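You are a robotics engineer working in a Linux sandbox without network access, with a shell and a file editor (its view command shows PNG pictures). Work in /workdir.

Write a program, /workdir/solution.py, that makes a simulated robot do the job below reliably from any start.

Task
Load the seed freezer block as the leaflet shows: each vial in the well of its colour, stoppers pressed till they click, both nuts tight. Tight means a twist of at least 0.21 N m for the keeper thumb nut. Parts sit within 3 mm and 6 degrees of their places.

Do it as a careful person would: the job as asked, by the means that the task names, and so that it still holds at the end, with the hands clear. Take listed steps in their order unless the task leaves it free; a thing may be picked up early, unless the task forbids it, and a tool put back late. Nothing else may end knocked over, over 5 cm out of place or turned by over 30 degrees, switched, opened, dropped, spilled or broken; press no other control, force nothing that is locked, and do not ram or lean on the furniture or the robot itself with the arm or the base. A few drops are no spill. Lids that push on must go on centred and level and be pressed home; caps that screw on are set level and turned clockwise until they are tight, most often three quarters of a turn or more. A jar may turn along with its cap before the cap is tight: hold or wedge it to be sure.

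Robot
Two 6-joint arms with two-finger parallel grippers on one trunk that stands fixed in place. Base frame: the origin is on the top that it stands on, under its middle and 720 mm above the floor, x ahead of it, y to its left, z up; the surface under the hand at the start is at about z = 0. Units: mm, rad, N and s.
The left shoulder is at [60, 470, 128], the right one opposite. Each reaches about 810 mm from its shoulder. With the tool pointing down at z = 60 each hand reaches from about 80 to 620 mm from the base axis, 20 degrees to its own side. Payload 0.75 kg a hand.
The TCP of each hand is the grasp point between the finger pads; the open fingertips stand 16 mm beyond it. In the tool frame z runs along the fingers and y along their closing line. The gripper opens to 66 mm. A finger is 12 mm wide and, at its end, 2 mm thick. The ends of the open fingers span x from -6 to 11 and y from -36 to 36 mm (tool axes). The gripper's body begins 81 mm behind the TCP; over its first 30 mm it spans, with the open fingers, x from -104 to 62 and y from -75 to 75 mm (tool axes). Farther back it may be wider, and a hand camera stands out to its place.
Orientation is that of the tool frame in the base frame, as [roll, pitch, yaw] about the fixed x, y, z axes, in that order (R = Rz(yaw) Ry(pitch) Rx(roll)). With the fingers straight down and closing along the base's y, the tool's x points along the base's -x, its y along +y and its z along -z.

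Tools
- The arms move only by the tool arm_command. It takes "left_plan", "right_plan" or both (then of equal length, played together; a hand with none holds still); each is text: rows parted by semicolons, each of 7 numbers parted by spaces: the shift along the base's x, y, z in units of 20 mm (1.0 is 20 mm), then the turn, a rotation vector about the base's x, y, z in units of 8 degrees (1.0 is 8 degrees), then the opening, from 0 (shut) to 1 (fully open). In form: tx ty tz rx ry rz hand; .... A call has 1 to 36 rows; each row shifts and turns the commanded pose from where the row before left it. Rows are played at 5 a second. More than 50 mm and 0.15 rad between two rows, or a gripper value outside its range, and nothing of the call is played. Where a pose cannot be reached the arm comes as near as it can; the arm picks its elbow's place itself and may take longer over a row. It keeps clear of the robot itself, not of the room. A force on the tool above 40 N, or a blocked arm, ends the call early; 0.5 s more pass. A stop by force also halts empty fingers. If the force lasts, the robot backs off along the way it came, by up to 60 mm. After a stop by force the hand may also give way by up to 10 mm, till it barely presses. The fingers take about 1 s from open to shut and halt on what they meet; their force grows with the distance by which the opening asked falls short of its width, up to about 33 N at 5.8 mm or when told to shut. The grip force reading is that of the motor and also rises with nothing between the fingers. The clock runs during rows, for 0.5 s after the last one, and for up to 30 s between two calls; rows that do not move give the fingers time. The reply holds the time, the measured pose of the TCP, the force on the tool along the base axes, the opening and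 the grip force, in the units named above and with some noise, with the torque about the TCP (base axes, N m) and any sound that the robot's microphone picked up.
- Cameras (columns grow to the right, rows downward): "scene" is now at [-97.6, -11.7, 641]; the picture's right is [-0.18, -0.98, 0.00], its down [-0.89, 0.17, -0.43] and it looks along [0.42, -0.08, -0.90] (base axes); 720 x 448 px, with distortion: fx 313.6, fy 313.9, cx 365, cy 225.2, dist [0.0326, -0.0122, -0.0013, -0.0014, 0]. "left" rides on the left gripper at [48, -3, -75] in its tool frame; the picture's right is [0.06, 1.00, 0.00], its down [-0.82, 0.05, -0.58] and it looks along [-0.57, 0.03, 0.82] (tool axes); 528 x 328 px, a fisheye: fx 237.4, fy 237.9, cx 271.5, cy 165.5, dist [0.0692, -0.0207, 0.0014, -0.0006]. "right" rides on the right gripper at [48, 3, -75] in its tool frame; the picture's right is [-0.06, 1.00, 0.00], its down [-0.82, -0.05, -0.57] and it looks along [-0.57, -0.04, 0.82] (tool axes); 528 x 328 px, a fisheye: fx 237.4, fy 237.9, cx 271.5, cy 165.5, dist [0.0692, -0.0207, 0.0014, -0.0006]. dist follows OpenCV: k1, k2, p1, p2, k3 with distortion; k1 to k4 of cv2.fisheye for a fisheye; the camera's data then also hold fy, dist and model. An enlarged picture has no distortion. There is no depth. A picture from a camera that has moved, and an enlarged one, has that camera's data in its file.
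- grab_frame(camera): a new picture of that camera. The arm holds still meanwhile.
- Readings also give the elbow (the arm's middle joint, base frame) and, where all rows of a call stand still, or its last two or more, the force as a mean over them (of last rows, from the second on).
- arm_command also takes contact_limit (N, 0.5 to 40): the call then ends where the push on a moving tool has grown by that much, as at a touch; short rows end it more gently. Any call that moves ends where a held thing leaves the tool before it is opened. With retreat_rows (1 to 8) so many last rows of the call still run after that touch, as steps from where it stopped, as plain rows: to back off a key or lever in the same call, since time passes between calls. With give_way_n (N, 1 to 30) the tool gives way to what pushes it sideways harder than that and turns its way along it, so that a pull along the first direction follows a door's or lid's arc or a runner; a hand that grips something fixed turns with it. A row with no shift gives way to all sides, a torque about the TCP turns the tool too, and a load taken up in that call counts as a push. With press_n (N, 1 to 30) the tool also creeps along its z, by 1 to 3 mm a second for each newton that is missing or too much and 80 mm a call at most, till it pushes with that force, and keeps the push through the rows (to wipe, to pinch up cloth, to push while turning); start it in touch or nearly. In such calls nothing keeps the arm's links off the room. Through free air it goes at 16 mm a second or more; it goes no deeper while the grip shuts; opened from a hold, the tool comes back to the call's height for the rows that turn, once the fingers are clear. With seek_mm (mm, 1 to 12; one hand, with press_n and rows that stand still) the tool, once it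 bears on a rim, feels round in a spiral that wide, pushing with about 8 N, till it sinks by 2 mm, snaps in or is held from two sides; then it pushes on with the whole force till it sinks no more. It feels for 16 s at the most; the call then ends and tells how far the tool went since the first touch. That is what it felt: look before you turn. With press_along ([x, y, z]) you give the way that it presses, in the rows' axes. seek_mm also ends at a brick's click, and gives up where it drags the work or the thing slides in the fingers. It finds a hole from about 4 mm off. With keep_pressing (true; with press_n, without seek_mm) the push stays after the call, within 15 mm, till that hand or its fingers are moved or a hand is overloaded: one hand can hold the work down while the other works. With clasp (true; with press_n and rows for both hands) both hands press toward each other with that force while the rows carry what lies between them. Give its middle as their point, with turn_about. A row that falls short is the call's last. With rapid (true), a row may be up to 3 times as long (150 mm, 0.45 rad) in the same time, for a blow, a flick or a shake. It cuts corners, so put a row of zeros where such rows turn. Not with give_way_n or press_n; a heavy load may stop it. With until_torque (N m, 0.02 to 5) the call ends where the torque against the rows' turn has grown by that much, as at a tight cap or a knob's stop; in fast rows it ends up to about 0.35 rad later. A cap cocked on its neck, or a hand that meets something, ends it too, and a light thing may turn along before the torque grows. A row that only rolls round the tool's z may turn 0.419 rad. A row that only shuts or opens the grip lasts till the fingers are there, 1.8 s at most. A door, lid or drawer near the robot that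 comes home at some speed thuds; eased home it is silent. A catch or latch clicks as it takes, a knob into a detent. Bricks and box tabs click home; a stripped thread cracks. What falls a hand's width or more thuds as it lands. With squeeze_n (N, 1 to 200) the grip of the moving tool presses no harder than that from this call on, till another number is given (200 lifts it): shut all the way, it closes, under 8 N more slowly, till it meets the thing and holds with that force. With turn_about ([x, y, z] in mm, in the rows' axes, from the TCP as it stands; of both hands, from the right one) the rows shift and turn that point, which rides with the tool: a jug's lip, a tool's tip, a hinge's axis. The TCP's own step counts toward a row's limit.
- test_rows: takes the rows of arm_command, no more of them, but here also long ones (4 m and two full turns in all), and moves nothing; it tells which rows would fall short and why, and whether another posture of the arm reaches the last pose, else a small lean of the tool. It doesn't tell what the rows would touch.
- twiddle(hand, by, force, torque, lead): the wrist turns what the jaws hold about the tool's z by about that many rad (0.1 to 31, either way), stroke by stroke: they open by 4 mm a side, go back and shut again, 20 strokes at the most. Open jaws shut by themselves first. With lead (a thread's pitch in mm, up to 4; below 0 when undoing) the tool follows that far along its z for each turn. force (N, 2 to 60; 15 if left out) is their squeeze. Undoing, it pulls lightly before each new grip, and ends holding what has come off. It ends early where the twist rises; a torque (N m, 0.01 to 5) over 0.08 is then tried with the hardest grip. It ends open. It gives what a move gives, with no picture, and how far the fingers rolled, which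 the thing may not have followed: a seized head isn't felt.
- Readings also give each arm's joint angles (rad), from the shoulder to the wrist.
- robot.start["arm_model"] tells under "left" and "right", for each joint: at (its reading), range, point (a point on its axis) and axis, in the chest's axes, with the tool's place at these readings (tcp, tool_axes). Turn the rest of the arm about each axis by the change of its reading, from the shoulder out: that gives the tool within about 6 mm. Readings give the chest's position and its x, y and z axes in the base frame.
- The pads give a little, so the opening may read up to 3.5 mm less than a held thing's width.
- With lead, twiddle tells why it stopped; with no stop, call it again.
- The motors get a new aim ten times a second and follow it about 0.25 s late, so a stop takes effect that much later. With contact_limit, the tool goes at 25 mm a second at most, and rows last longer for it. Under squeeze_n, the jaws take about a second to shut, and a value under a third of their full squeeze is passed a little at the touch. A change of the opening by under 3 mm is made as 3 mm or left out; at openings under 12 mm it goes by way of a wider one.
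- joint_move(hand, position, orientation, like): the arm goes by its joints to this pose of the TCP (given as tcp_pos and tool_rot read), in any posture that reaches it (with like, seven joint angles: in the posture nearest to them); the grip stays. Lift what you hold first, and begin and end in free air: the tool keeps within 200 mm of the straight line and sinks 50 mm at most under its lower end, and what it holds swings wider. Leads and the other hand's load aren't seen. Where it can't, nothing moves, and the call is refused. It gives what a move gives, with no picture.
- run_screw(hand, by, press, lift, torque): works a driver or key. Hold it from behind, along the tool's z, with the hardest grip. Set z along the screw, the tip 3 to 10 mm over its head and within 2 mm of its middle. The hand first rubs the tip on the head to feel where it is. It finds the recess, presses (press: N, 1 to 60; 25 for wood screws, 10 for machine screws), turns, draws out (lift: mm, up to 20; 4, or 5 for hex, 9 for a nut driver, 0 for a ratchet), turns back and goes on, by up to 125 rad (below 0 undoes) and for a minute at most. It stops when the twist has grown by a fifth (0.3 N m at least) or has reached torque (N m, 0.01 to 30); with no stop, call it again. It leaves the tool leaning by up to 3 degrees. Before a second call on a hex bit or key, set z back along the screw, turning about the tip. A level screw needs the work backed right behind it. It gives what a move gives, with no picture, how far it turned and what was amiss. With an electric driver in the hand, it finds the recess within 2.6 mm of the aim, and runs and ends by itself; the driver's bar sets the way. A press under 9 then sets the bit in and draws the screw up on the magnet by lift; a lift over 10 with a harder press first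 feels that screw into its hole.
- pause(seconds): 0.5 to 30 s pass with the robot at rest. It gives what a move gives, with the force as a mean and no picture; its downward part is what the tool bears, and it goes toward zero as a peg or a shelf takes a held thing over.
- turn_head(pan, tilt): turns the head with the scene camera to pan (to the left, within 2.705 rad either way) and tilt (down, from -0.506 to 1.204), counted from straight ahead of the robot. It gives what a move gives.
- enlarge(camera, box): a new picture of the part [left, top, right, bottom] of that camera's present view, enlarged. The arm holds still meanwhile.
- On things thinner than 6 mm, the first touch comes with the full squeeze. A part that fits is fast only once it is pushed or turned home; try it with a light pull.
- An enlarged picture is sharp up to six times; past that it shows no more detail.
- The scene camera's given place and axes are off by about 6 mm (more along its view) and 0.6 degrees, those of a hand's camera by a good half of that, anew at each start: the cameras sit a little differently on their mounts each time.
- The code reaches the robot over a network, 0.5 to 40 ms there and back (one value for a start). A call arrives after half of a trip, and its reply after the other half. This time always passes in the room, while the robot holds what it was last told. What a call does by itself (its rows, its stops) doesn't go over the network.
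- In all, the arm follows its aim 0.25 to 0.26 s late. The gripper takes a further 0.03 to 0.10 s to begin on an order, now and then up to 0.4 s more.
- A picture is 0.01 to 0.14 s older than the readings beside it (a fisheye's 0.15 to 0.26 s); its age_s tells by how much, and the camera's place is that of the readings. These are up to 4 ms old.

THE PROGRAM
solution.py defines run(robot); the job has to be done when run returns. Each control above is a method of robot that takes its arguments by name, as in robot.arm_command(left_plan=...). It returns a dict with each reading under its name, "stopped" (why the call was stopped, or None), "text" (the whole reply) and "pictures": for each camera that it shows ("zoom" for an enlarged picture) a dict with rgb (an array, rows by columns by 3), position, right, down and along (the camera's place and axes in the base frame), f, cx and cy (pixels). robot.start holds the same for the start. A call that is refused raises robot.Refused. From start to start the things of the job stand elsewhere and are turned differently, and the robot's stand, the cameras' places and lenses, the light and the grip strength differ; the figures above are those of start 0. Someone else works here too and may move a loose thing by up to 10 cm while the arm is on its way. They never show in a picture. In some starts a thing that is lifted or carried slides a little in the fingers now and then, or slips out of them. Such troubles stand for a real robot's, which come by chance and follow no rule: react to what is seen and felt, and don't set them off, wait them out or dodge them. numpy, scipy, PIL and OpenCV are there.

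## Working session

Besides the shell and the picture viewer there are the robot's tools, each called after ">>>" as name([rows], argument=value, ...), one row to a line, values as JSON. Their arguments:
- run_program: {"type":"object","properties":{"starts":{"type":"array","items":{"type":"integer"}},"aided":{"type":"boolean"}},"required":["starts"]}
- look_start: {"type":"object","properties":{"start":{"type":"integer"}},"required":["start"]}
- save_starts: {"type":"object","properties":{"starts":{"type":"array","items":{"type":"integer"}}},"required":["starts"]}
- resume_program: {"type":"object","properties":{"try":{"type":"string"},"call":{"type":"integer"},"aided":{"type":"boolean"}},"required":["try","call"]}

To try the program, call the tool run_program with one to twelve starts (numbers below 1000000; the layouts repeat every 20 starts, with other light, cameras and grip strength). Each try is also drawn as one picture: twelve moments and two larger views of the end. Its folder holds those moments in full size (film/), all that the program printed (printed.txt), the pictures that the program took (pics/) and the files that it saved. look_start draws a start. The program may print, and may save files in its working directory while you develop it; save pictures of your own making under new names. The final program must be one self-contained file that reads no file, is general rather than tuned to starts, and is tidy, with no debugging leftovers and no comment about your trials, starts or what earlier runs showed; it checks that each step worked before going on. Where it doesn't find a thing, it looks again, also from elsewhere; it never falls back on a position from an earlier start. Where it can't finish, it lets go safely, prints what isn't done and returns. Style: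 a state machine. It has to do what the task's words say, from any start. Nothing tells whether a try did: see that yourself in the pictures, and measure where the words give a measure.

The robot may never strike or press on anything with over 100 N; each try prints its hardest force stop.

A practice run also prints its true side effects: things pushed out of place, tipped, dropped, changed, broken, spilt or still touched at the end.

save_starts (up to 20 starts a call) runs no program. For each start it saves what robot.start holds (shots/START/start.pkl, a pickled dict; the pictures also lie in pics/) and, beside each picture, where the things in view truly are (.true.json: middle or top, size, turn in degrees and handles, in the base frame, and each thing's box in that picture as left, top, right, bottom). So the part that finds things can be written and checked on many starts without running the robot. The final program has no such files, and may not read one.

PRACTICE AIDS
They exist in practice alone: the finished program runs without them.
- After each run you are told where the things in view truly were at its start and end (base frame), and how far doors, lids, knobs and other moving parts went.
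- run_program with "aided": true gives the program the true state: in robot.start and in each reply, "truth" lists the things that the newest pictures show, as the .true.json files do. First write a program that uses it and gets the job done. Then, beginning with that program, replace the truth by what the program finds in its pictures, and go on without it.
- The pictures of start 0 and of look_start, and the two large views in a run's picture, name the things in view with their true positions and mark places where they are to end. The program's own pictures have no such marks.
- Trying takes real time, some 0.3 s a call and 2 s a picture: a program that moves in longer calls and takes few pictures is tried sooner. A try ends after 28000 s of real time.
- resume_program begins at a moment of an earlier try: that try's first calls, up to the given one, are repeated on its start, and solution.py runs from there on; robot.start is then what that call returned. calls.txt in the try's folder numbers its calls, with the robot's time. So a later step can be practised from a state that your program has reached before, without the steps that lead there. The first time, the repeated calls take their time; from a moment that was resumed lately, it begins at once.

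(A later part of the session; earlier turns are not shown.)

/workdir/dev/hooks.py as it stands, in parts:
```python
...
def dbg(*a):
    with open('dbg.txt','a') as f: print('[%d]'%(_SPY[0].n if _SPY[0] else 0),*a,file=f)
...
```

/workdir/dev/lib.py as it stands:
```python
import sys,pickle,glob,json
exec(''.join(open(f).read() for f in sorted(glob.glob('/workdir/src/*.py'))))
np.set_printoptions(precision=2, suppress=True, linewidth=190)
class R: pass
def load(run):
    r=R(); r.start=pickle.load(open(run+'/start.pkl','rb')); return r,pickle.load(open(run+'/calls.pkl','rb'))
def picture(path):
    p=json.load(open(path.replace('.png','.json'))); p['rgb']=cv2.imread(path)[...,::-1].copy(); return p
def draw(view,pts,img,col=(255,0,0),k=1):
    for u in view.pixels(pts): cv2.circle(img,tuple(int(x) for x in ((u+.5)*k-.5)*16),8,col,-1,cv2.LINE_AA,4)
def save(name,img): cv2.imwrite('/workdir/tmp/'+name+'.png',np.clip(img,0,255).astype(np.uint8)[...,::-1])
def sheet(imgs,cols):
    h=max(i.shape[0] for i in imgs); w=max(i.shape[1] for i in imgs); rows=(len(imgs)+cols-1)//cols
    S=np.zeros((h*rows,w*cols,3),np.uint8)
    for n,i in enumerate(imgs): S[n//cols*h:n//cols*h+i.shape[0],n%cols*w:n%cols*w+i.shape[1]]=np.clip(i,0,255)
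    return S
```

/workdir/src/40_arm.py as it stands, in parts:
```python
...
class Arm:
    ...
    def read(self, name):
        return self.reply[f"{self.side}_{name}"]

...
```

```bash
cd /workdir && sed -n '/== insert the first nut/,/== recover/p' runs/033_start40/dbg.txt | grep -v '==\|settled' | cut -c1-150 | head -48; echo; sed -n '/== insert the second nut/,/== recover/p' runs/033_start49/dbg.txt | grep -v '== regrip\|== turn\|settled' | cut -c1-150 | awk 'NR<14||NR>28' | head -32
```

```text
[553]   block right 4 [ 0.16 -1.51  0.31  0.01  0.   -0.15] 0.99 78
[554]   load nut chg [ 0.05  0.01 -0.04  0.11 -0.18] grip pt [2.97 0.01 9.8 ] lean 0.4 z 124.4 0.99 134 w 26.9
[557]   push -0.5 3 miss [-0.04  0.16 -0.28] load [ 348.38 -183.72   94.74] F [3.0, 2.2, 11.5] tq -0.02 q6 -0.48 
[558]   push -1.5 1 miss [-0.05  0.16  0.72] load [ 348.38 -183.72   94.74] F [-0.7, -1.2, 11.3] tq -0.04 q6 -0.48 
[559]   push -1.0 24 miss [-0.57 -1.91  0.16] load [ 347.83 -185.7    94.39] F [8.9, 5.0, 3.6] tq 0.04 q6 2.66 
[564]   find nut off [-0.67 -0.84  0.09  0.  ] at [ 347.24 -184.8    94.48] 0.99 135  
[570]   find nut off [0.27 0.16 0.13 0.  ] at [ 347.31 -185.11   94.61] 1.00 137  
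[573]   push -1.0 41 miss [ 0.84 -0.54 -0.14] load [ 348.09 -185.44   93.61] F [9.2, 6.1, 1.2] tq 0.09 q6 2.66 
[578]   find nut off [-0.49 -1.04 -0.3   0.  ] at [ 347.26 -184.64   93.31] 0.97 133  
[581]   find nut off [0.17 0.04 0.13 0.  ] at [ 347.24 -184.81   93.45] 1.00 137  
[584]   push -1.0 41 miss [ 0.67 -0.52  0.03] load [ 348.01 -185.38   92.62] F [10.8, 9.2, 5.9] tq 0.08 q6 2.66 
[589]   find nut off [-0.22 -0.99 -0.14  0.  ] at [ 347.14 -184.86   92.48] 0.99 135  
[594]   find nut off [ 0.18 -0.08  0.15  0.  ] at [ 347.01 -185.01   92.63] 1.00 137  
[597]   push -1.0 41 miss [ 0.87 -0.21  0.08] load [ 347.91 -185.4    91.85] F [4.9, 3.6, 1.2] tq 0.08 q6 2.65 
[602]   find nut off [-0.34 -0.92  0.07  0.  ] at [ 347.14 -184.79   91.91] 0.99 136  
[607]   find nut off [ 0.13  0.2  -0.03  0.  ] at [ 347.29 -184.97   91.88] 1.00 137  
[610]   push -1.0 41 miss [ 0.13 -0.55 -0.24] load [ 347.43 -185.62   90.79] F [9.7, 6.3, -4.8] tq 0.05 q6 2.65 
[615]   find nut off [-0.2  -0.8   0.11 -0.  ] at [ 346.74 -185.18   90.9 ] 0.99 135  
[621]   find nut off [ 0.17 -0.05  0.5  -0.  ] at [ 346.64 -185.32   91.4 ] 1.00 137  
[624]   push -1.0 41 miss [-1.38 -2.17 -0.21] load [ 345.12 -187.68   90.31] F [5.0, 3.2, 0.6] tq 0.05 q6 2.66 
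[629]   find nut off [-1.46 -0.72 -0.08 -0.  ] at [ 344.89 -186.07   90.23] 0.99 135  
[632]   find nut off [ 0.27 -0.24 -0.01  0.  ] at [ 344.59 -186.25   90.22] 1.00 137  
[635]   push -1.0 41 miss [ 0.45 -0.47 -0.11] load [ 345.31 -187.05   89.26] F [13.8, 13.1, 1.1] tq -0.01 q6 2.65 
[640]   find nut off [-0.7  -0.81 -0.   -0.  ] at [ 344.75 -186.14   89.26] 0.97 133  
[643]   find nut off [-0.02  0.06 -0.07 -0.  ] at [ 344.81 -186.14   89.19] 1.00 137  
[645] STOPPED arm_command stopped in row 21 (right hand): the torque grew by the amount asked; the commanded pose is now the measured one
[645]   push -1.0 41 miss [3.75 5.46 0.43] load [ 345.91 -185.62   88.73] F [4.6, 4.3, 4.0] tq -0.21 q6 -0.15 
[646]   push 0.0 1 miss [-0.08  0.07 -0.  ] load [ 345.93 -185.61   88.72] F [-2.3, -2.3, -0.6] tq 0.28 q6 -0.14 
[647]   push 0.0 1 miss [-0.06  0.04  0.  ] load [ 345.96 -185.66   88.72] F [-8.6, -7.3, -7.3] tq 0.33 q6 -0.11 
[648]   push 0.0 1 miss [0.06 0.12 0.03] load [ 346.02 -185.62   88.75] F [-10.6, -8.8, -4.5] tq 0.30 q6 -0.07 
[649]   push 0.0 1 miss [0.09 0.1  0.14] load [ 346.03 -185.68   88.86] F [7.0, 5.6, -0.8] tq 0.34 q6 -0.02 
[650]   push 0.0 1 miss [0.12 0.08 0.25] load [ 346.08 -185.72   88.96] F [6.8, 5.8, -3.4] tq 0.39 q6 0.01 
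[651]   push 0.0 1 miss [0.15 0.07 0.14] load [ 346.11 -185.69   88.84] F [7.2, 7.4, -3.6] tq 0.44 q6 0.05 
[654]   find nut off [-0.72  3.21  0.16 -0.  ] at [ 345.69 -185.66   89.66] 0.96 132  
[654] TROUBLE the nut sits badly
[681]   block right 4 [-4.27  2.8   0.66 -0.06  0.03 -0.98] 0.51 92
[682]   block right 25 [-8.63  2.77  1.98 -0.05  0.08 -0.98] 0.55 110
[683]   load nut chg [ 0.05 -0.19  0.06 -0.73 -0.6 ] grip pt [ 1.69 -0.08 12.98] lean 0.9 z 122.9 0.88 121 w 28.0
[689]   push -0.5 3 miss [-0.24 -1.24  2.18] load [ 346.58 -194.78   99.02] F [7.3, -1.5, -5.5] tq -0.01 q6 0.36 
[690]   push -2.5 2 miss [-0.32 -2.33  1.57] load [ 346.51 -195.91   96.91] F [5.7, -4.2, -3.8] tq 0.02 q6 0.36 
[691]   push -1.5 1 miss [-0.13 -1.64  1.86] load [ 346.74 -195.18   97.7 ] F [-7.3, -16.3, -15.3] tq 0.11 q6 0.36 
[692] STOPPED arm_command stopped in row 3 (right hand): the torque grew by the amount asked; the commanded pose is now the measured one
[692]   push -1.0 17 miss [ 3.66  1.24 -1.36] load [ 347.66 -196.14   95.99] F [1.6, 1.3, -5.2] tq -0.34 q6 0.41 
[696]   find nut off [-2.28 -0.87 -6.76  0.  ] at [ 345.75 -197.64   89.23] 0.97 133  
[700]   find nut off [-0.4  -0.08  0.05  0.  ] at [ 345.39 -197.84   89.28] 1.00 137  
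[702] STOPPED arm_command stopped in row 3 (right hand): the torque grew by the amount asked; the commanded pose is now the measured one
[702]   push -1.0 34 miss [-1.75  4.55  0.6 ] load [ 344.92 -197.36   89.17] F [2.0, 3.7, 3.9] tq -0.35 q6 -1.72 
[703]   push 0.0 1 miss [-0.07 -0.09  0.01] load [ 344.91 -197.39   89.17] F [-5.5, -5.8, -2.6] tq 0.32 q6 -1.72 

[711] == insert the second nut t=1020 cpu 50 real 1166
[713]   block left 4 [-0.44 -1.05 -1.94  0.07  0.06  0.04] 0.93 70
[714]   load nut chg [-0.02 -0.    0.02  0.    0.01] grip pt [ 2.08 -0.11 10.09] lean 0.4 z 124.6 0.99 138 w 26.8
[720]   push -0.5 4 miss [-0.13 -0.31  2.49] load [381.66 -23.25  95.15] F [6.0, -8.9, 13.7] tq 0.02 q6 -0.36 
[721]   push -2.5 2 miss [-0.01 -0.37  4.06] load [381.7  -23.22  95.21] F [-10.5, 14.3, 4.0] tq 0.01 q6 -0.35 
[723]   block left 4 [-0.76 -1.9  -0.96  0.1   0.12 -0.6 ] 0.88 69
[724]   load nut chg [ 0.41 -0.02 -0.05 -0.18 -0.77] grip pt [ 1.86 -0.1  10.24] lean 0.4 z 120.8 0.99 137 w 26.8
[730]   push -0.5 3 miss [ 0.4  -0.41  1.93] load [378.95 -23.16  95.45] F [-2.2, 6.3, 6.2] tq 0.03 q6 -0.35 
[731]   push -1.5 1 miss [ 0.43 -0.48  2.83] load [378.92 -23.18  95.35] F [-9.7, 16.6, 2.5] tq 0.11 q6 -0.35 
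[732]   push -3.5 1 miss [ 0.43 -0.51  2.78] load [379.01 -23.19  95.3 ] F [2.9, -5.1, 18.2] tq 0.09 q6 -0.36 
[733]   push -6.0 1 miss [ 0.52 -0.51  2.66] load [379.07 -23.22  95.18] F [1.2, -1.0, 18.6] tq -0.02 q6 -0.35 
[734]   push -1.0 10 miss [-1.23  0.03  0.25] load [377.77 -23.07  95.21] F [-21.0, 22.4, -2.4] tq -0.00 q6 1.21 
[740]   find nut off [-1.04  0.39 -0.31  0.  ] at [378.63 -22.35  94.89] 0.96 130  
[805]   find nut off [-0.01  0.29 -0.    0.  ] at [377.24 -22.74  90.81] 1.00 136  
[808]   push -1.0 42 miss [-0.61 -0.73 -0.33] load [376.68 -23.63  89.6 ] F [7.2, 9.3, 0.3] tq 0.06 q6 2.74 
[813]   find nut off [-0.61 -0.26  0.37 -0.  ] at [376.57 -22.98  89.97] 0.93 127  
[820]   find nut off [-0.17 -0.03  0.04  0.  ] at [376.58 -22.81  90.  ] 1.00 136  
[822] STOPPED arm_command stopped in row 28 (right hand): the torque grew by the amount asked; the commanded pose is now the measured one
[822]   push -1.0 42 miss [2.16 1.48 0.01] load [377.09 -23.04  89.13] F [-2.3, -3.1, -0.4] tq -0.23 q6 0.80 
[822] == tighten the second nut t=1284 cpu 55 real 1509
[823]   push 0.0 1 miss [0.09 0.06 0.01] load [377.19 -23.03  89.13] F [14.1, 19.3, 10.1] tq 0.27 q6 0.82 
[824]   push 0.0 1 miss [0.09 0.02 0.11] load [377.2  -23.06  89.22] F [5.3, 7.4, 0.4] tq 0.26 q6 0.85 
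[825]   push 0.0 1 miss [-0.12 -0.02  0.02] load [377.   -23.15  89.14] F [-7.2, -9.9, -9.1] tq 0.27 q6 0.90 
[826]   push 0.0 1 miss [-0.22  0.05  0.13] load [376.9  -23.08  89.23] F [10.5, 17.4, -1.0] tq 0.34 q6 0.94 
[827]   push 0.0 1 miss [-0.31  0.01  0.14] load [376.8  -23.1   89.23] F [-0.8, -2.0, -10.9] tq 0.34 q6 0.98 
[828]   push 0.0 1 miss [-0.21 -0.02  0.25] load [376.87 -23.13  89.34] F [10.2, 15.6, -1.7] tq 0.39 q6 1.01 
[829]   push 0.0 1 miss [-1.31 -0.45  0.49] load [375.71 -23.62  89.58] F [-7.6, -11.8, -13.3] tq 0.36 q6 1.05 
[830]   push 0.0 1 miss [-1.29 -0.39  0.49] load [375.75 -23.6   89.58] F [15.7, 23.9, 3.0] tq 0.45 q6 1.09 
[831]   push 0.0 1 miss [-1.29 -0.42  0.5 ] load [375.74 -23.62  89.58] F [3.8, 5.7, -5.2] tq 0.44 q6 1.12 
[831] == release the second nut t=1293 cpu 55 real 1532
[833] == check the second nut t=1296 cpu 55 real 1534
[834]   find nut off [ 0.75 -2.95  0.25  0.  ] at [375.76 -23.56  89.75] 0.94 128  
```

```bash
cd /workdir && cat > dev/seg.py <<'EOF'
import sys,re
txt=open(sys.argv[1]+'/dbg.txt').read(); segs=re.split(r'\n(?=\[\d+\] == )',txt); n=int(sys.argv[3]) if len(sys.argv)>3 else 1; k=0
for i,s in enumerate(segs):
    if sys.argv[2] in s.split('\n')[0]:
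        for t in segs[i:i+n]:
            for l in t.split('\n'):
                l=re.sub(r' +',' ',l); l=re.sub(r' tq \S+ q6 \S+','',l) if 'turn_nut' not in t[:40] and 'tighten' not in t[:40] else l
                print(l[:160])
        k+=1
        if k>=(int(sys.argv[4]) if len(sys.argv)>4 else 1): break
EOF
python3 dev/seg.py runs/033_start55 "insert the first nut"; python3 dev/seg.py runs/033_start48 "insert the first nut"
```

```text
[535] == insert the first nut t=706 cpu 43 real 729
[537] block left 4 [ 1.65 0.49 -3.09 -0.06 -0.15 0.12] 0.91 160
[538] load nut chg [ 0.04 -0.04 -0.02 -0.11 -0.14] grip pt [ 1.71 -0.26 9.73] lean 0.2 z 123.5 0.99 136 w 26.6
[543] settled [-0.03 -1.41 0.63] q [-1.18 0.75 0.94 0.04 1.33 -0.14]
[544] push -0.5 4 miss [-1.03 -1.25 3.48] load [265.79 -24.1 94.79] F [4.7, -14.1, 16.2] 
[545] push -2.5 3 miss [-1.03 -1.25 4.98] load [265.79 -24.1 94.79] F [0.5, -3.1, 12.7] 
[547] block left 4 [-0.81 2.72 -2.09 0.01 -0.11 -1.55] 0.84 160
[548] load nut chg [-0.29 -0.3 0.2 -1.88 -0.83] grip pt [ 2.13 -0.2 9.47] lean 1.9 z 117.9 0.98 134 w 25.9
[550] settled [ 0.05 -0.1 0.42] q [-1.19 0.74 0.95 0.07 1.35 -0.15]
[551] push -0.5 4 miss [-1.44 0.43 3.05] load [264.74 -16.68 95.44] F [2.5, -11.4, 16.1] 
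[552] push -2.5 2 miss [-1.43 0.43 4.67] load [264.74 -16.74 95.56] F [-8.0, 15.1, 8.4] 
[554] block left 4 [ 0.67 1.91 -2.7 -0.24 0.1 -0.72] 0.87 150
[555] load nut chg [ 0.12 0.03 -0.04 0.12 -0.79] grip pt [ 2.16 -0.19 9.51] lean 0.3 z 119.7 0.96 131 w 25.9
[559] settled [-0.5 0.16 -0.6 ] q [-1.18 0.74 0.94 0.06 1.36 -0.13]
[560] push -0.5 4 miss [ 0.09 -0.08 7.3 ] load [268.55 -13.78 99.46] F [1.5, -8.4, 16.9] 
[561] push -2.5 4 miss [ 0.17 -0.38 8.79] load [268.71 -14.08 99.45] F [-5.7, 13.8, 8.6] 
[563] block left 4 [ 0.22 0.01 -2.71 -0.06 -0.17 -0.02] 0.94 139
[564] load nut chg [-0.31 0.04 0.17 0.23 1.32] grip pt [ 2.2 -0.19 9.34] lean 1.7 z 118.5 0.94 129 w 25.8
[566] settled [0.19 0.06 0.19] q [-1.19 0.72 0.99 0.07 1.31 -0.15]
[567] push -0.5 4 miss [-1.17 0.16 3.9 ] load [265. -13.43 95.55] F [-4.1, 9.0, 6.3] 
[568] push -2.5 3 miss [-1.16 0.16 5.41] load [265. -13.43 95.55] F [2.8, -10.4, 19.4] 
[570] block left 4 [-0.43 2.11 -2.74 -0.12 -0.04 -1.25] 0.81 144
[571] load nut chg [ 0.26 -0.05 -0.18 -0.29 -0.94] grip pt [ 2.15 -0.19 9.53] lean 0.7 z 121.4 0.96 132 w 25.8
[575] settled [ 0.26 0.36 -0.72] q [-1.18 0.71 1. 0.07 1.33 -0.14]
[576] push -0.5 4 miss [0.15 0.33 7.57] load [267.52 -7.78 99.43] F [2.6, -7.7, 19.5] 
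[577] push -2.5 4 miss [0.27 0.23 9.1 ] load [267.63 -7.99 99.46] F [-4.3, 12.8, 12.1] 
[579] block left 4 [ 0.24 0. -3.54 0.07 -0.2 -0.04] 0.92 139
[580] load nut chg [-0.22 0.03 0.11 0.22 1.1 ] grip pt [ 2.15 -0.2 9.42] lean 1.6 z 119.3 0.96 131 w 25.8
[581] settled [-0.32 -0.05 0.47] q [-1.19 0.71 1.01 0.07 1.31 -0.14]
[582] push -0.5 4 miss [-0.35 0.06 8.96] load [266.85 -10.31 99.72] F [0.6, -3.5, 14.0] 
[583] push -2.5 5 miss [-0.34 0.08 10.49] load [266.93 -10.43 99.75] F [-0.8, 2.8, 13.4] 
[585] block left 4 [-0.18 0.12 -2.45 0.04 -0.15 0.06] 0.87 146
[586] load nut chg [-0.1 -0.01 0.09 -0.05 0.28] grip pt [ 2.18 -0.19 9.32] lean 0.5 z 125.1 0.96 131 w 25.8
[591] settled [-0.69 0.12 -0.58] q [-1.18 0.7 1.03 0.07 1.3 -0.13]
[592] push -0.5 4 miss [-0.57 0.22 7.7 ] load [267.99 -7.78 99.65] F [1.0, -6.4, 19.8] 
[593] push -2.5 4 miss [-0.48 0.14 9.22] load [268.23 -7.97 99.66] F [-1.6, 3.3, 15.8] 
[595] block left 4 [-0.02 -0.14 -2.58 -0.02 -0.19 -0.08] 0.94 150
[596] load nut chg [-0.33 0.02 0.2 0.15 1.39] grip pt [ 2.22 -0.2 9.12] lean 2.1 z 120.1 0.96 132 w 25.8
[598] settled [ 0.04 -0.21 -0.33] q [-1.19 0.68 1.05 0.07 1.26 -0.12]
[599] push -0.5 4 miss [-0.02 -0.03 8.13] load [265.67 -10.63 99.86] F [1.8, -3.3, 16.4] 
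[600] push -2.5 4 miss [ 0.08 -0.23 9.63] load [265.78 -10.85 99.86] F [-0.8, 1.7, 16.6] 
[602] block left 4 [ 0.29 0.27 -3.28 -0.03 -0.26 0.05] 0.91 151
[603] load nut chg [ 0.05 -0. -0.07 0.03 0.06] grip pt [ 2.17 -0.21 9.2 ] lean 0.4 z 119.9 0.99 135 w 25.8
[607] settled [ 0.02 -0.25 0.56] q [-1.18 0.67 1.07 0.07 1.25 -0.12]
[608] push -0.5 4 miss [ 0.57 -0.79 8.93] load [266.5 -8.34 99.82] F [-0.2, 1.0, 13.7] 
[609] push -2.5 5 miss [ 0.58 -1.18 10.25] load [266.57 -8.84 99.64] F [1.2, -6.1, 23.1] 
[611] block left 4 [-0.44 -0.45 -2.83 0.05 -0.09 -0.03] 0.88 146
[612] load nut chg [-0.31 0.01 0.21 0.02 1.4 ] grip pt [ 2.18 -0.2 8.99] lean 1.7 z 121.9 0.98 134 w 25.8
[617] settled [ 1.21 0.15 -0.39] q [-1.18 0.67 1.07 0.07 1.22 -0.12]
[618] push -0.5 4 miss [ 1.26 -0.07 8. ] load [269.61 -11.09 99.69] F [4.1, -9.5, 15.9] 
[619] push -2.5 4 miss [ 1.27 -0.27 9.53] load [269.63 -11.38 99.71] F [1.3, -2.8, 17.3] 
[619] TROUBLE the nut doesn't go in
[519] == insert the first nut t=671 cpu 39 real 712
[521] block right 4 [-0.23 -0.91 -0.55 -0.11 0.05 -0.14] 0.95 138
[522] load nut chg [-0.09 0.01 0.07 -0.02 0.18] grip pt [2.32 0.11 8.51] lean 0.1 z 124.6 0.99 137 w 26.6
[527] settled [-0.77 -0.11 0.27] q [ 1.09 0.28 1.64 0.05 1.08 -0.14]
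[528] push -0.5 4 miss [-1.04 -1.36 5.24] load [ 239.12 -112.89 99.49] F [-0.4, 3.3, 18.8] 
[529] push -2.5 3 miss [-0.86 -0.94 6.66] load [ 239.37 -112.47 99.4 ] F [-5.0, -10.5, 14.0] 
[531] block right 4 [ 3.69 2.73 -4.63 -0.12 0.08 -1.07] 0.77 125
[532] load nut chg [ 0.54 -0.04 -0.12 -0.34 -0.61] grip pt [1.92 0.13 8.69] lean 0.5 z 122.9 0.99 135 w 26.6
[534] settled [ 0.2 -0.18 1.02] q [ 1.1 0.29 1.64 0.05 1.09 -0.13]
[535] push -0.5 4 miss [1.16 2.86 7.75] load [ 235.56 -107. 97.96] F [0.7, 3.5, 18.8] 
[536] push -2.5 4 miss [1.62 3.76 8.46] load [ 236.07 -105.97 97.17] F [-1.6, -0.4, 17.1] 
[538] block right 4 [-0.46 -0.27 -3.55 -0.07 0.1 0.09] 0.85 104
[539] load nut chg [ 0.28 0.2 -0.85 0.78 10.2 ] grip pt [-0.14 0.18 10.02] lean 10.7 z 117.9 0.60 83 w 27.0
[544] settled [0.16 1.12 1.09] q [ 1.1 0.18 1.8 0.07 0.85 -0.16]
[545] push -0.5 4 miss [0.81 2.68 6.09] load [ 235.46 -106.49 97.5 ] F [0.3, 4.2, 17.7] 
[546] push -2.5 4 miss [1.14 3.84 7.03] load [ 235.94 -105.24 96.97] F [1.3, 2.5, 17.9] 
[548] block right 4 [-4. -0.19 -0.17 -0.13 -0.19 -0.13] 0.96 172
[549] load nut chg [-1.21 0. 0.32 -0.13 7.68] grip pt [-0.46 0.2 9.89] lean 8.3 z 121.3 0.50 70 w 27.0
[552] settled [ 0.18 0.05 -0.2 ] q [ 1.07 0.1 1.93 0.14 0.67 -0.25]
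[553] push -0.5 4 miss [1.23 2.06 4.77] load [ 238.16 -113.2 99. ] F [0.5, -0.6, 13.4] 
[554] push -2.5 3 miss [1.68 2.88 6.08] load [ 238.68 -112.3 98.84] F [-0.9, -1.9, 17.5] 
[556] block right 4 [ 0.47 0.12 -0.04 -0.07 -0.19 0.11] 0.95 179
[557] load nut chg [-3.94 -0.3 1.8 -1.3 8.63] grip pt [0.86 0.15 7.39] lean 8.8 z 123.0 0.98 136 w 27.0
[561] settled [-0.49 -0.21 -1.06] q [ 1.05 0.06 2.04 0.29 0.47 -0.39]
[562] push -0.5 3 miss [0.47 2.62 5.97] load [ 236.15 -111.58 100.33] F [0.2, -1.8, 14.6] 
[563] push -2.5 4 miss [0.83 3. 7.24] load [ 236.52 -111.08 100.13] F [-2.0, -0.6, 20.2] 
[565] block right 4 [ 0.2 -0.39 0.11 -0.04 -0.14 -0.07] 0.95 174
[566] load nut chg [-0.3 0. 0.09 0.08 2.3 ] grip pt [0.7 0.14 7.4 ] lean 2.2 z 123.3 0.98 136 w 27.0
[568] settled [-0.14 0.17 -1.17] q [ 1.04 0.05 2.07 0.35 0.41 -0.45]
[569] push -0.5 3 miss [-0.28 -0.44 1.44] load [ 237.33 -113.76 95.98] F [1.4, -4.8, 16.2] 
[570] push -1.5 1 miss [ 0.6 -0.03 2.46] load [ 237.34 -113.68 96.02] F [0.0, -4.0, 12.9] 
[571] push -3.5 1 miss [ 0.72 -0.06 2.43] load [ 237.45 -113.7 95.99] F [-0.1, -3.9, 18.9] 
[572] push -6.0 1 miss [ 0.71 -0.09 2.4 ] load [ 237.45 -113.73 95.96] F [-3.4, -4.6, 16.0] 
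```

```bash
cd /workdir && python3 dev/seg.py runs/033_start42 "insert the blue vial's st" | cut -c1-120| grep -v 'push -0.5'; python3 dev/seg.py runs/033_start51 "insert the green vial's st"| cut -c1-120| grep -v 'push -0.5'; python3 dev/show.py 420 3 runs/033_start55/v_05{37,47}_block.pkl runs/033_start48/v_05{21,31}_block.pkl runs/033_start40/v_0553_block.pkl runs/033_start49/v_0713_block.pkl
```

```text
[396] == insert the blue vial's stopper t=505 cpu 32 real 532
[398] block left 4 [-0.01 0.35 -0.64 -0.13 -0.21 0. ] 0.86 227
[399] load stopper chg [-0.03 -0.22 0.03 0.42 0.06] grip pt [ 1.85 -0.18 7.62] lean 0.9 z 87.8 0.94 165 w 23.2
[403] settled [ 0.13 -0.01 -0.36] q [-0.63 0.34 1.78 -0.58 0.48 0.85]
[405] push -2.5 5 miss [ 2.4 -3.08 9.64] load [406.44 141.52 72.07] F [-1.6, 1.0, 16.1] 
[407] block left 4 [ 0.18 -0.25 0.18 -0.18 -0.17 -0.08] 0.85 212
[408] load stopper chg [-0.13 0.12 0.06 0.05 -0.07] grip pt [ 1.94 -0.08 7.48] lean 0.6 z 80.0 0.94 164 w 23.9
[413] settled [ 0.53 -0.92 0.42] q [-0.63 0.34 1.78 -0.57 0.48 0.84]
[415] push -2.5 5 miss [ 3.4 -2.84 8.81] load [407.29 142.08 72.07] F [2.4, -1.0, 16.4] 
[417] block left 4 [-0.16 0.37 0.18 -0.12 -0.14 -0.02] 0.85 216
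[418] load stopper chg [ 0.09 -0.06 -0.03 -0.13 -0.06] grip pt [ 1.9 -0.1 7.55] lean 0.8 z 79.8 0.95 166 w 23.9
[419] settled [-0.31 0.41 1.45] q [-0.64 0.33 1.79 -0.56 0.48 0.82]
[421] push -2.5 4 miss [ 1.13 -2.56 8.74] load [403.31 142.22 72. ] F [-0.4, 0.0, 14.9] 
[423] block left 4 [ 0.19 -0.31 0.1 -0.15 -0.18 -0.06] 0.86 216
[424] load stopper chg [-0.29 0.12 0.14 0.29 -0.01] grip pt [ 2.04 -0.06 7.26] lean 0.4 z 80.5 0.91 160 w 23.9
[427] settled [-0.15 -0.38 -0.35] q [-0.63 0.35 1.77 -0.58 0.49 0.85]
[429] push -2.5 5 miss [ 3.4 -3.72 8.94] load [409.13 140.96 72.09] F [-0.3, 0.8, 17.4] 
[431] block left 4 [-0.11 0.35 0.88 -0.13 -0.13 0.08] 0.86 225
[432] load stopper chg [ 0.35 -0.18 -0.16 -0.36 -0. ] grip pt [ 1.86 -0.14 7.6 ] lean 0.6 z 83.3 0.94 164 w 23.9
[436] settled [ 0.06 -0.45 -0.92] q [-0.63 0.35 1.77 -0.58 0.48 0.85]
[438] push -2.5 4 miss [ 3.21 -3.11 8.22] load [406.9 139.67 72.18] F [1.5, -1.1, 16.1] 
[440] block left 4 [ 0.04 -0.31 0.28 -0.13 -0.23 -0.01] 0.86 216
[441] load stopper chg [-0.11 0.07 0.06 0.17 -0.02] grip pt [ 1.91 -0.12 7.49] lean 0.7 z 80.1 0.94 164 w 23.9
[443] settled [ 0.03 -0.05 1.26] q [-0.63 0.34 1.78 -0.57 0.48 0.83]
[445] push -1.5 2 miss [-0.28 0.76 2.13] load [403.49 145.95 65.88] F [-8.4, 9.4, 8.1] 
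[446] push -3.5 1 miss [-0.13 0.31 1.92] load [403.56 145.56 65.66] F [-12.5, 9.2, 10.6] 
[463] == insert the green vial's stopper t=606 cpu 38 real 653
[465] block right 4 [ 0.3 0.9 -0.5 0.27 0.22 -0.14] 0.94 258
[466] load stopper chg [ 0.19 0.08 -0.09 0.26 0.05] grip pt [ 2.86 -0.05 7.51] lean 0.5 z 87.5 0.88 154 w 23.8
[471] settled [0.64 0.67 1.08] q [ 0.95 0.35 1.8 -0.34 0.35 0.42]
[473] push -2.5 5 miss [2.23 1.39 9.54] load [362.07 -94.53 71.71] F [-0.1, -2.6, 11.3] 
[475] block right 4 [ 0.17 0.32 -0.41 0.36 0.13 0.06] 0.91 252
[476] load stopper chg [-0.46 -0.04 0.27 -0.24 -0.12] grip pt [ 3.08 -0.03 7. ] lean 0.1 z 85.6 0.94 165 w 23.9
[480] settled [-0.49 0.09 0.07] q [ 0.94 0.35 1.79 -0.32 0.36 0.4 ]
[482] push -2.5 5 miss [2.61 2.72 9.85] load [362.82 -93.26 72.19] F [-0.9, 0.2, 14.7] 
[484] block right 4 [-0.16 -0. -0.24 0.38 0.2 0.04] 0.92 253
[485] load stopper chg [ 0.43 0. -0.16 0.73 -0.32] grip pt [ 2.89 -0.2 7.34] lean 0.9 z 83.4 0.91 161 w 23.9
[488] settled [ 0.29 -0.4 -1.32] q [ 0.95 0.35 1.79 -0.35 0.37 0.44]
[490] push -2.5 5 miss [4.51 2.46 9.38] load [364.8 -95.36 71.79] F [1.1, 0.0, 14.1] 
[492] block right 4 [-0.18 -0.32 -0.44 0.36 0.1 0.04] 0.94 256
[493] load stopper chg [-0.11 -0.03 0.04 -0.14 0.21] grip pt [ 2.92 -0.2 7.27] lean 0.6 z 83.2 0.93 164 w 23.9
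[498] settled [ 0.18 0.31 -0.32] q [ 0.96 0.36 1.78 -0.37 0.37 0.45]
[500] push -2.5 5 miss [2.45 1.99 9.52] load [362.37 -91.83 71.87] F [-1.0, 0.7, 13.4] 
[502] block right 4 [-0.06 0.45 -0.32 0.39 0.24 -0.02] 0.93 256
[503] load stopper chg [-0.17 0.16 0.07 0.15 -0.04] grip pt [ 3.02 -0.07 7.11] lean 0.5 z 84.8 0.91 161 w 23.9
[505] settled [-0.18 -0.25 -0.31] q [ 0.95 0.35 1.79 -0.36 0.36 0.44]
[507] push -2.5 5 miss [2.64 1.51 9.75] load [364.85 -94.32 72.05] F [0.1, 0.4, 16.2] 
[509] block right 4 [ 0.27 -0.01 -0.19 0.5 0.19 -0.04] 0.93 246
[510] load stopper chg [ 0.33 -0.09 -0.15 -0.13 0.04] grip pt [ 2.83 -0.13 7.43] lean 0.7 z 80.7 0.91 160 w 23.9
[515] settled [-0.52 -0.9 0.55] q [ 0.96 0.34 1.8 -0.37 0.37 0.45]
[517] push -1.5 2 miss [0.93 0.84 3.55] load [361.09 -95.32 66.47] F [-8.0, -7.0, 10.1] 
[518] push -3.5 2 miss [0.78 0.43 3.27] load [360.81 -95.79 66.17] F [-9.2, -10.5, 8.6] 
[519] push -6.0 2 miss [0.42 0.77 2.89] load [360.41 -95.5 65.79] F [-8.7, -10.0, 12.5] 
```

View /workdir/tmp/a.png

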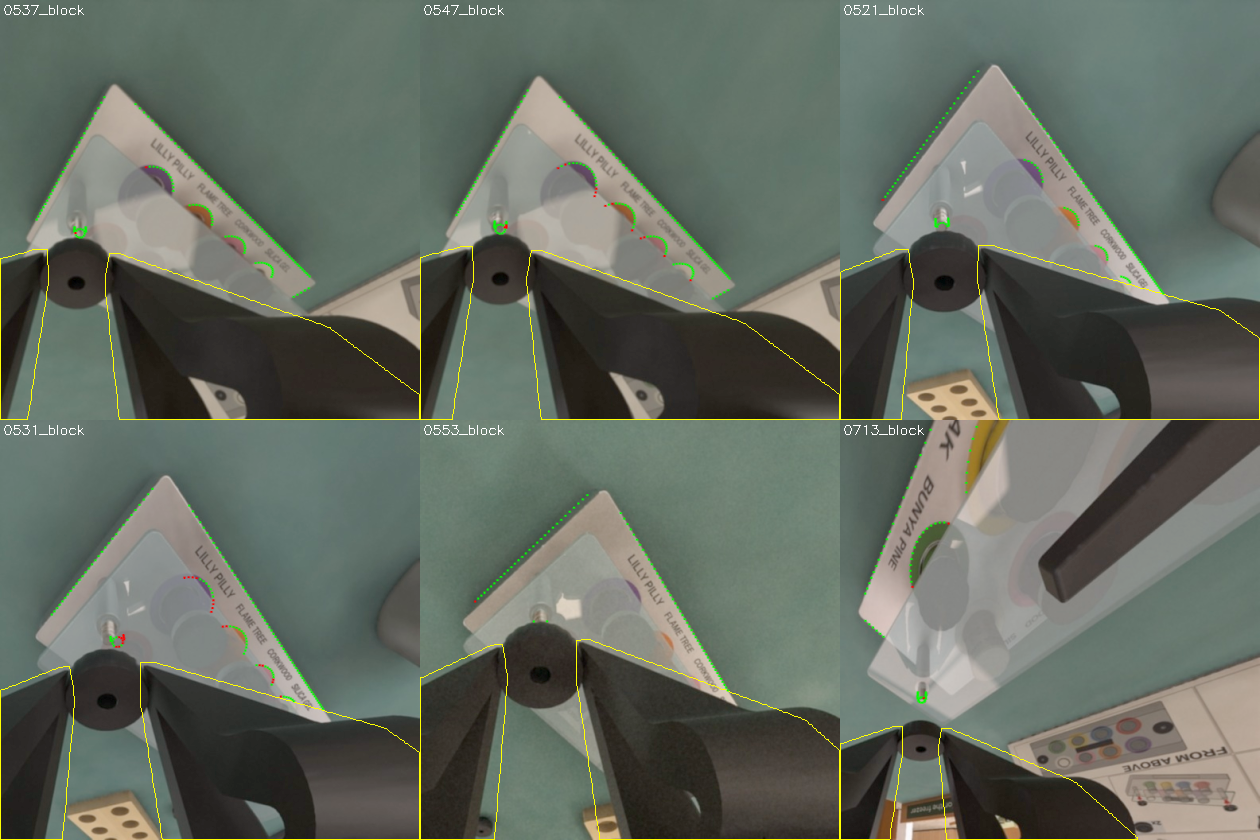

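```bash
cd /workdir && wc -l src/*.py dev/*.py && cat build.sh
```

```text
   196 src/00_head.py
    72 src/10_kin.py
   107 src/20_view.py
    26 src/25_head.py
   245 src/30_edges.py
   172 src/40_arm.py
    54 src/45_calib.py
   130 src/50_world.py
   225 src/55_scan.py
   281 src/60_plan.py
   174 src/70_hand.py
   394 src/80_job.py
    22 dev/an1.py
    15 dev/an2.py
    33 dev/an3.py
    33 dev/an3b.py
    18 dev/an4.py
     8 dev/an5.py
     7 dev/an6.py
    41 dev/base0.py
    13 dev/blockmove.py
    27 dev/cam0.py
    25 dev/e1.py
    25 dev/e10.py
     8 dev/e11.py
    20 dev/e12.py
    18 dev/e13.py
     4 dev/e14.py
    11 dev/e2.py
    21 dev/e3.py
    30 dev/e4.py
    42 dev/e5.py
    16 dev/e6.py
    33 dev/e7.py
    32 dev/e8.py
    17 dev/e9.py
    43 dev/hooks.py
    75 dev/hooks_old.py
    10 dev/kin0.py
    16 dev/lib.py
    54 dev/ring0.py
    10 dev/s1.py
    10 dev/seg.py
    17 dev/show.py
     9 dev/slides.py
    14 dev/slips.py
     4 dev/sub.py
    16 dev/summ.py
     8 dev/sv.py
     7 dev/t1.py
    13 dev/t10.py
    20 dev/t11.py
    21 dev/t12.py
    13 dev/t13.py
    16 dev/t14.py
    15 dev/t15.py
     9 dev/t16.py
     9 dev/t17.py
    18 dev/t18.py
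    17 dev/t19.py
    33 dev/t2.py
     5 dev/t20.py
    21 dev/t3.py
     7 dev/t4.py
    34 dev/t5.py
    17 dev/t6.py
    10 dev/t7.py
    25 dev/t8.py
    11 dev/t9.py
    85 dev/trace.py
  3287 total
#!/bin/bash
# usage: build.sh [experiment.py [checkpoint.pkl]]
cd /workdir; cat src/*.py > solution.py
if [ -n "$1" ]; then cat dev/hooks.py "$1" >> solution.py; fi
if [ -n "$2" ]; then python3 -c "
import zlib,base64,sys
print('_STATE=%r'%base64.b64encode(zlib.compress(open('$2','rb').read())).decode())" >> solution.py; fi
python3 -m py_compile solution.py
```

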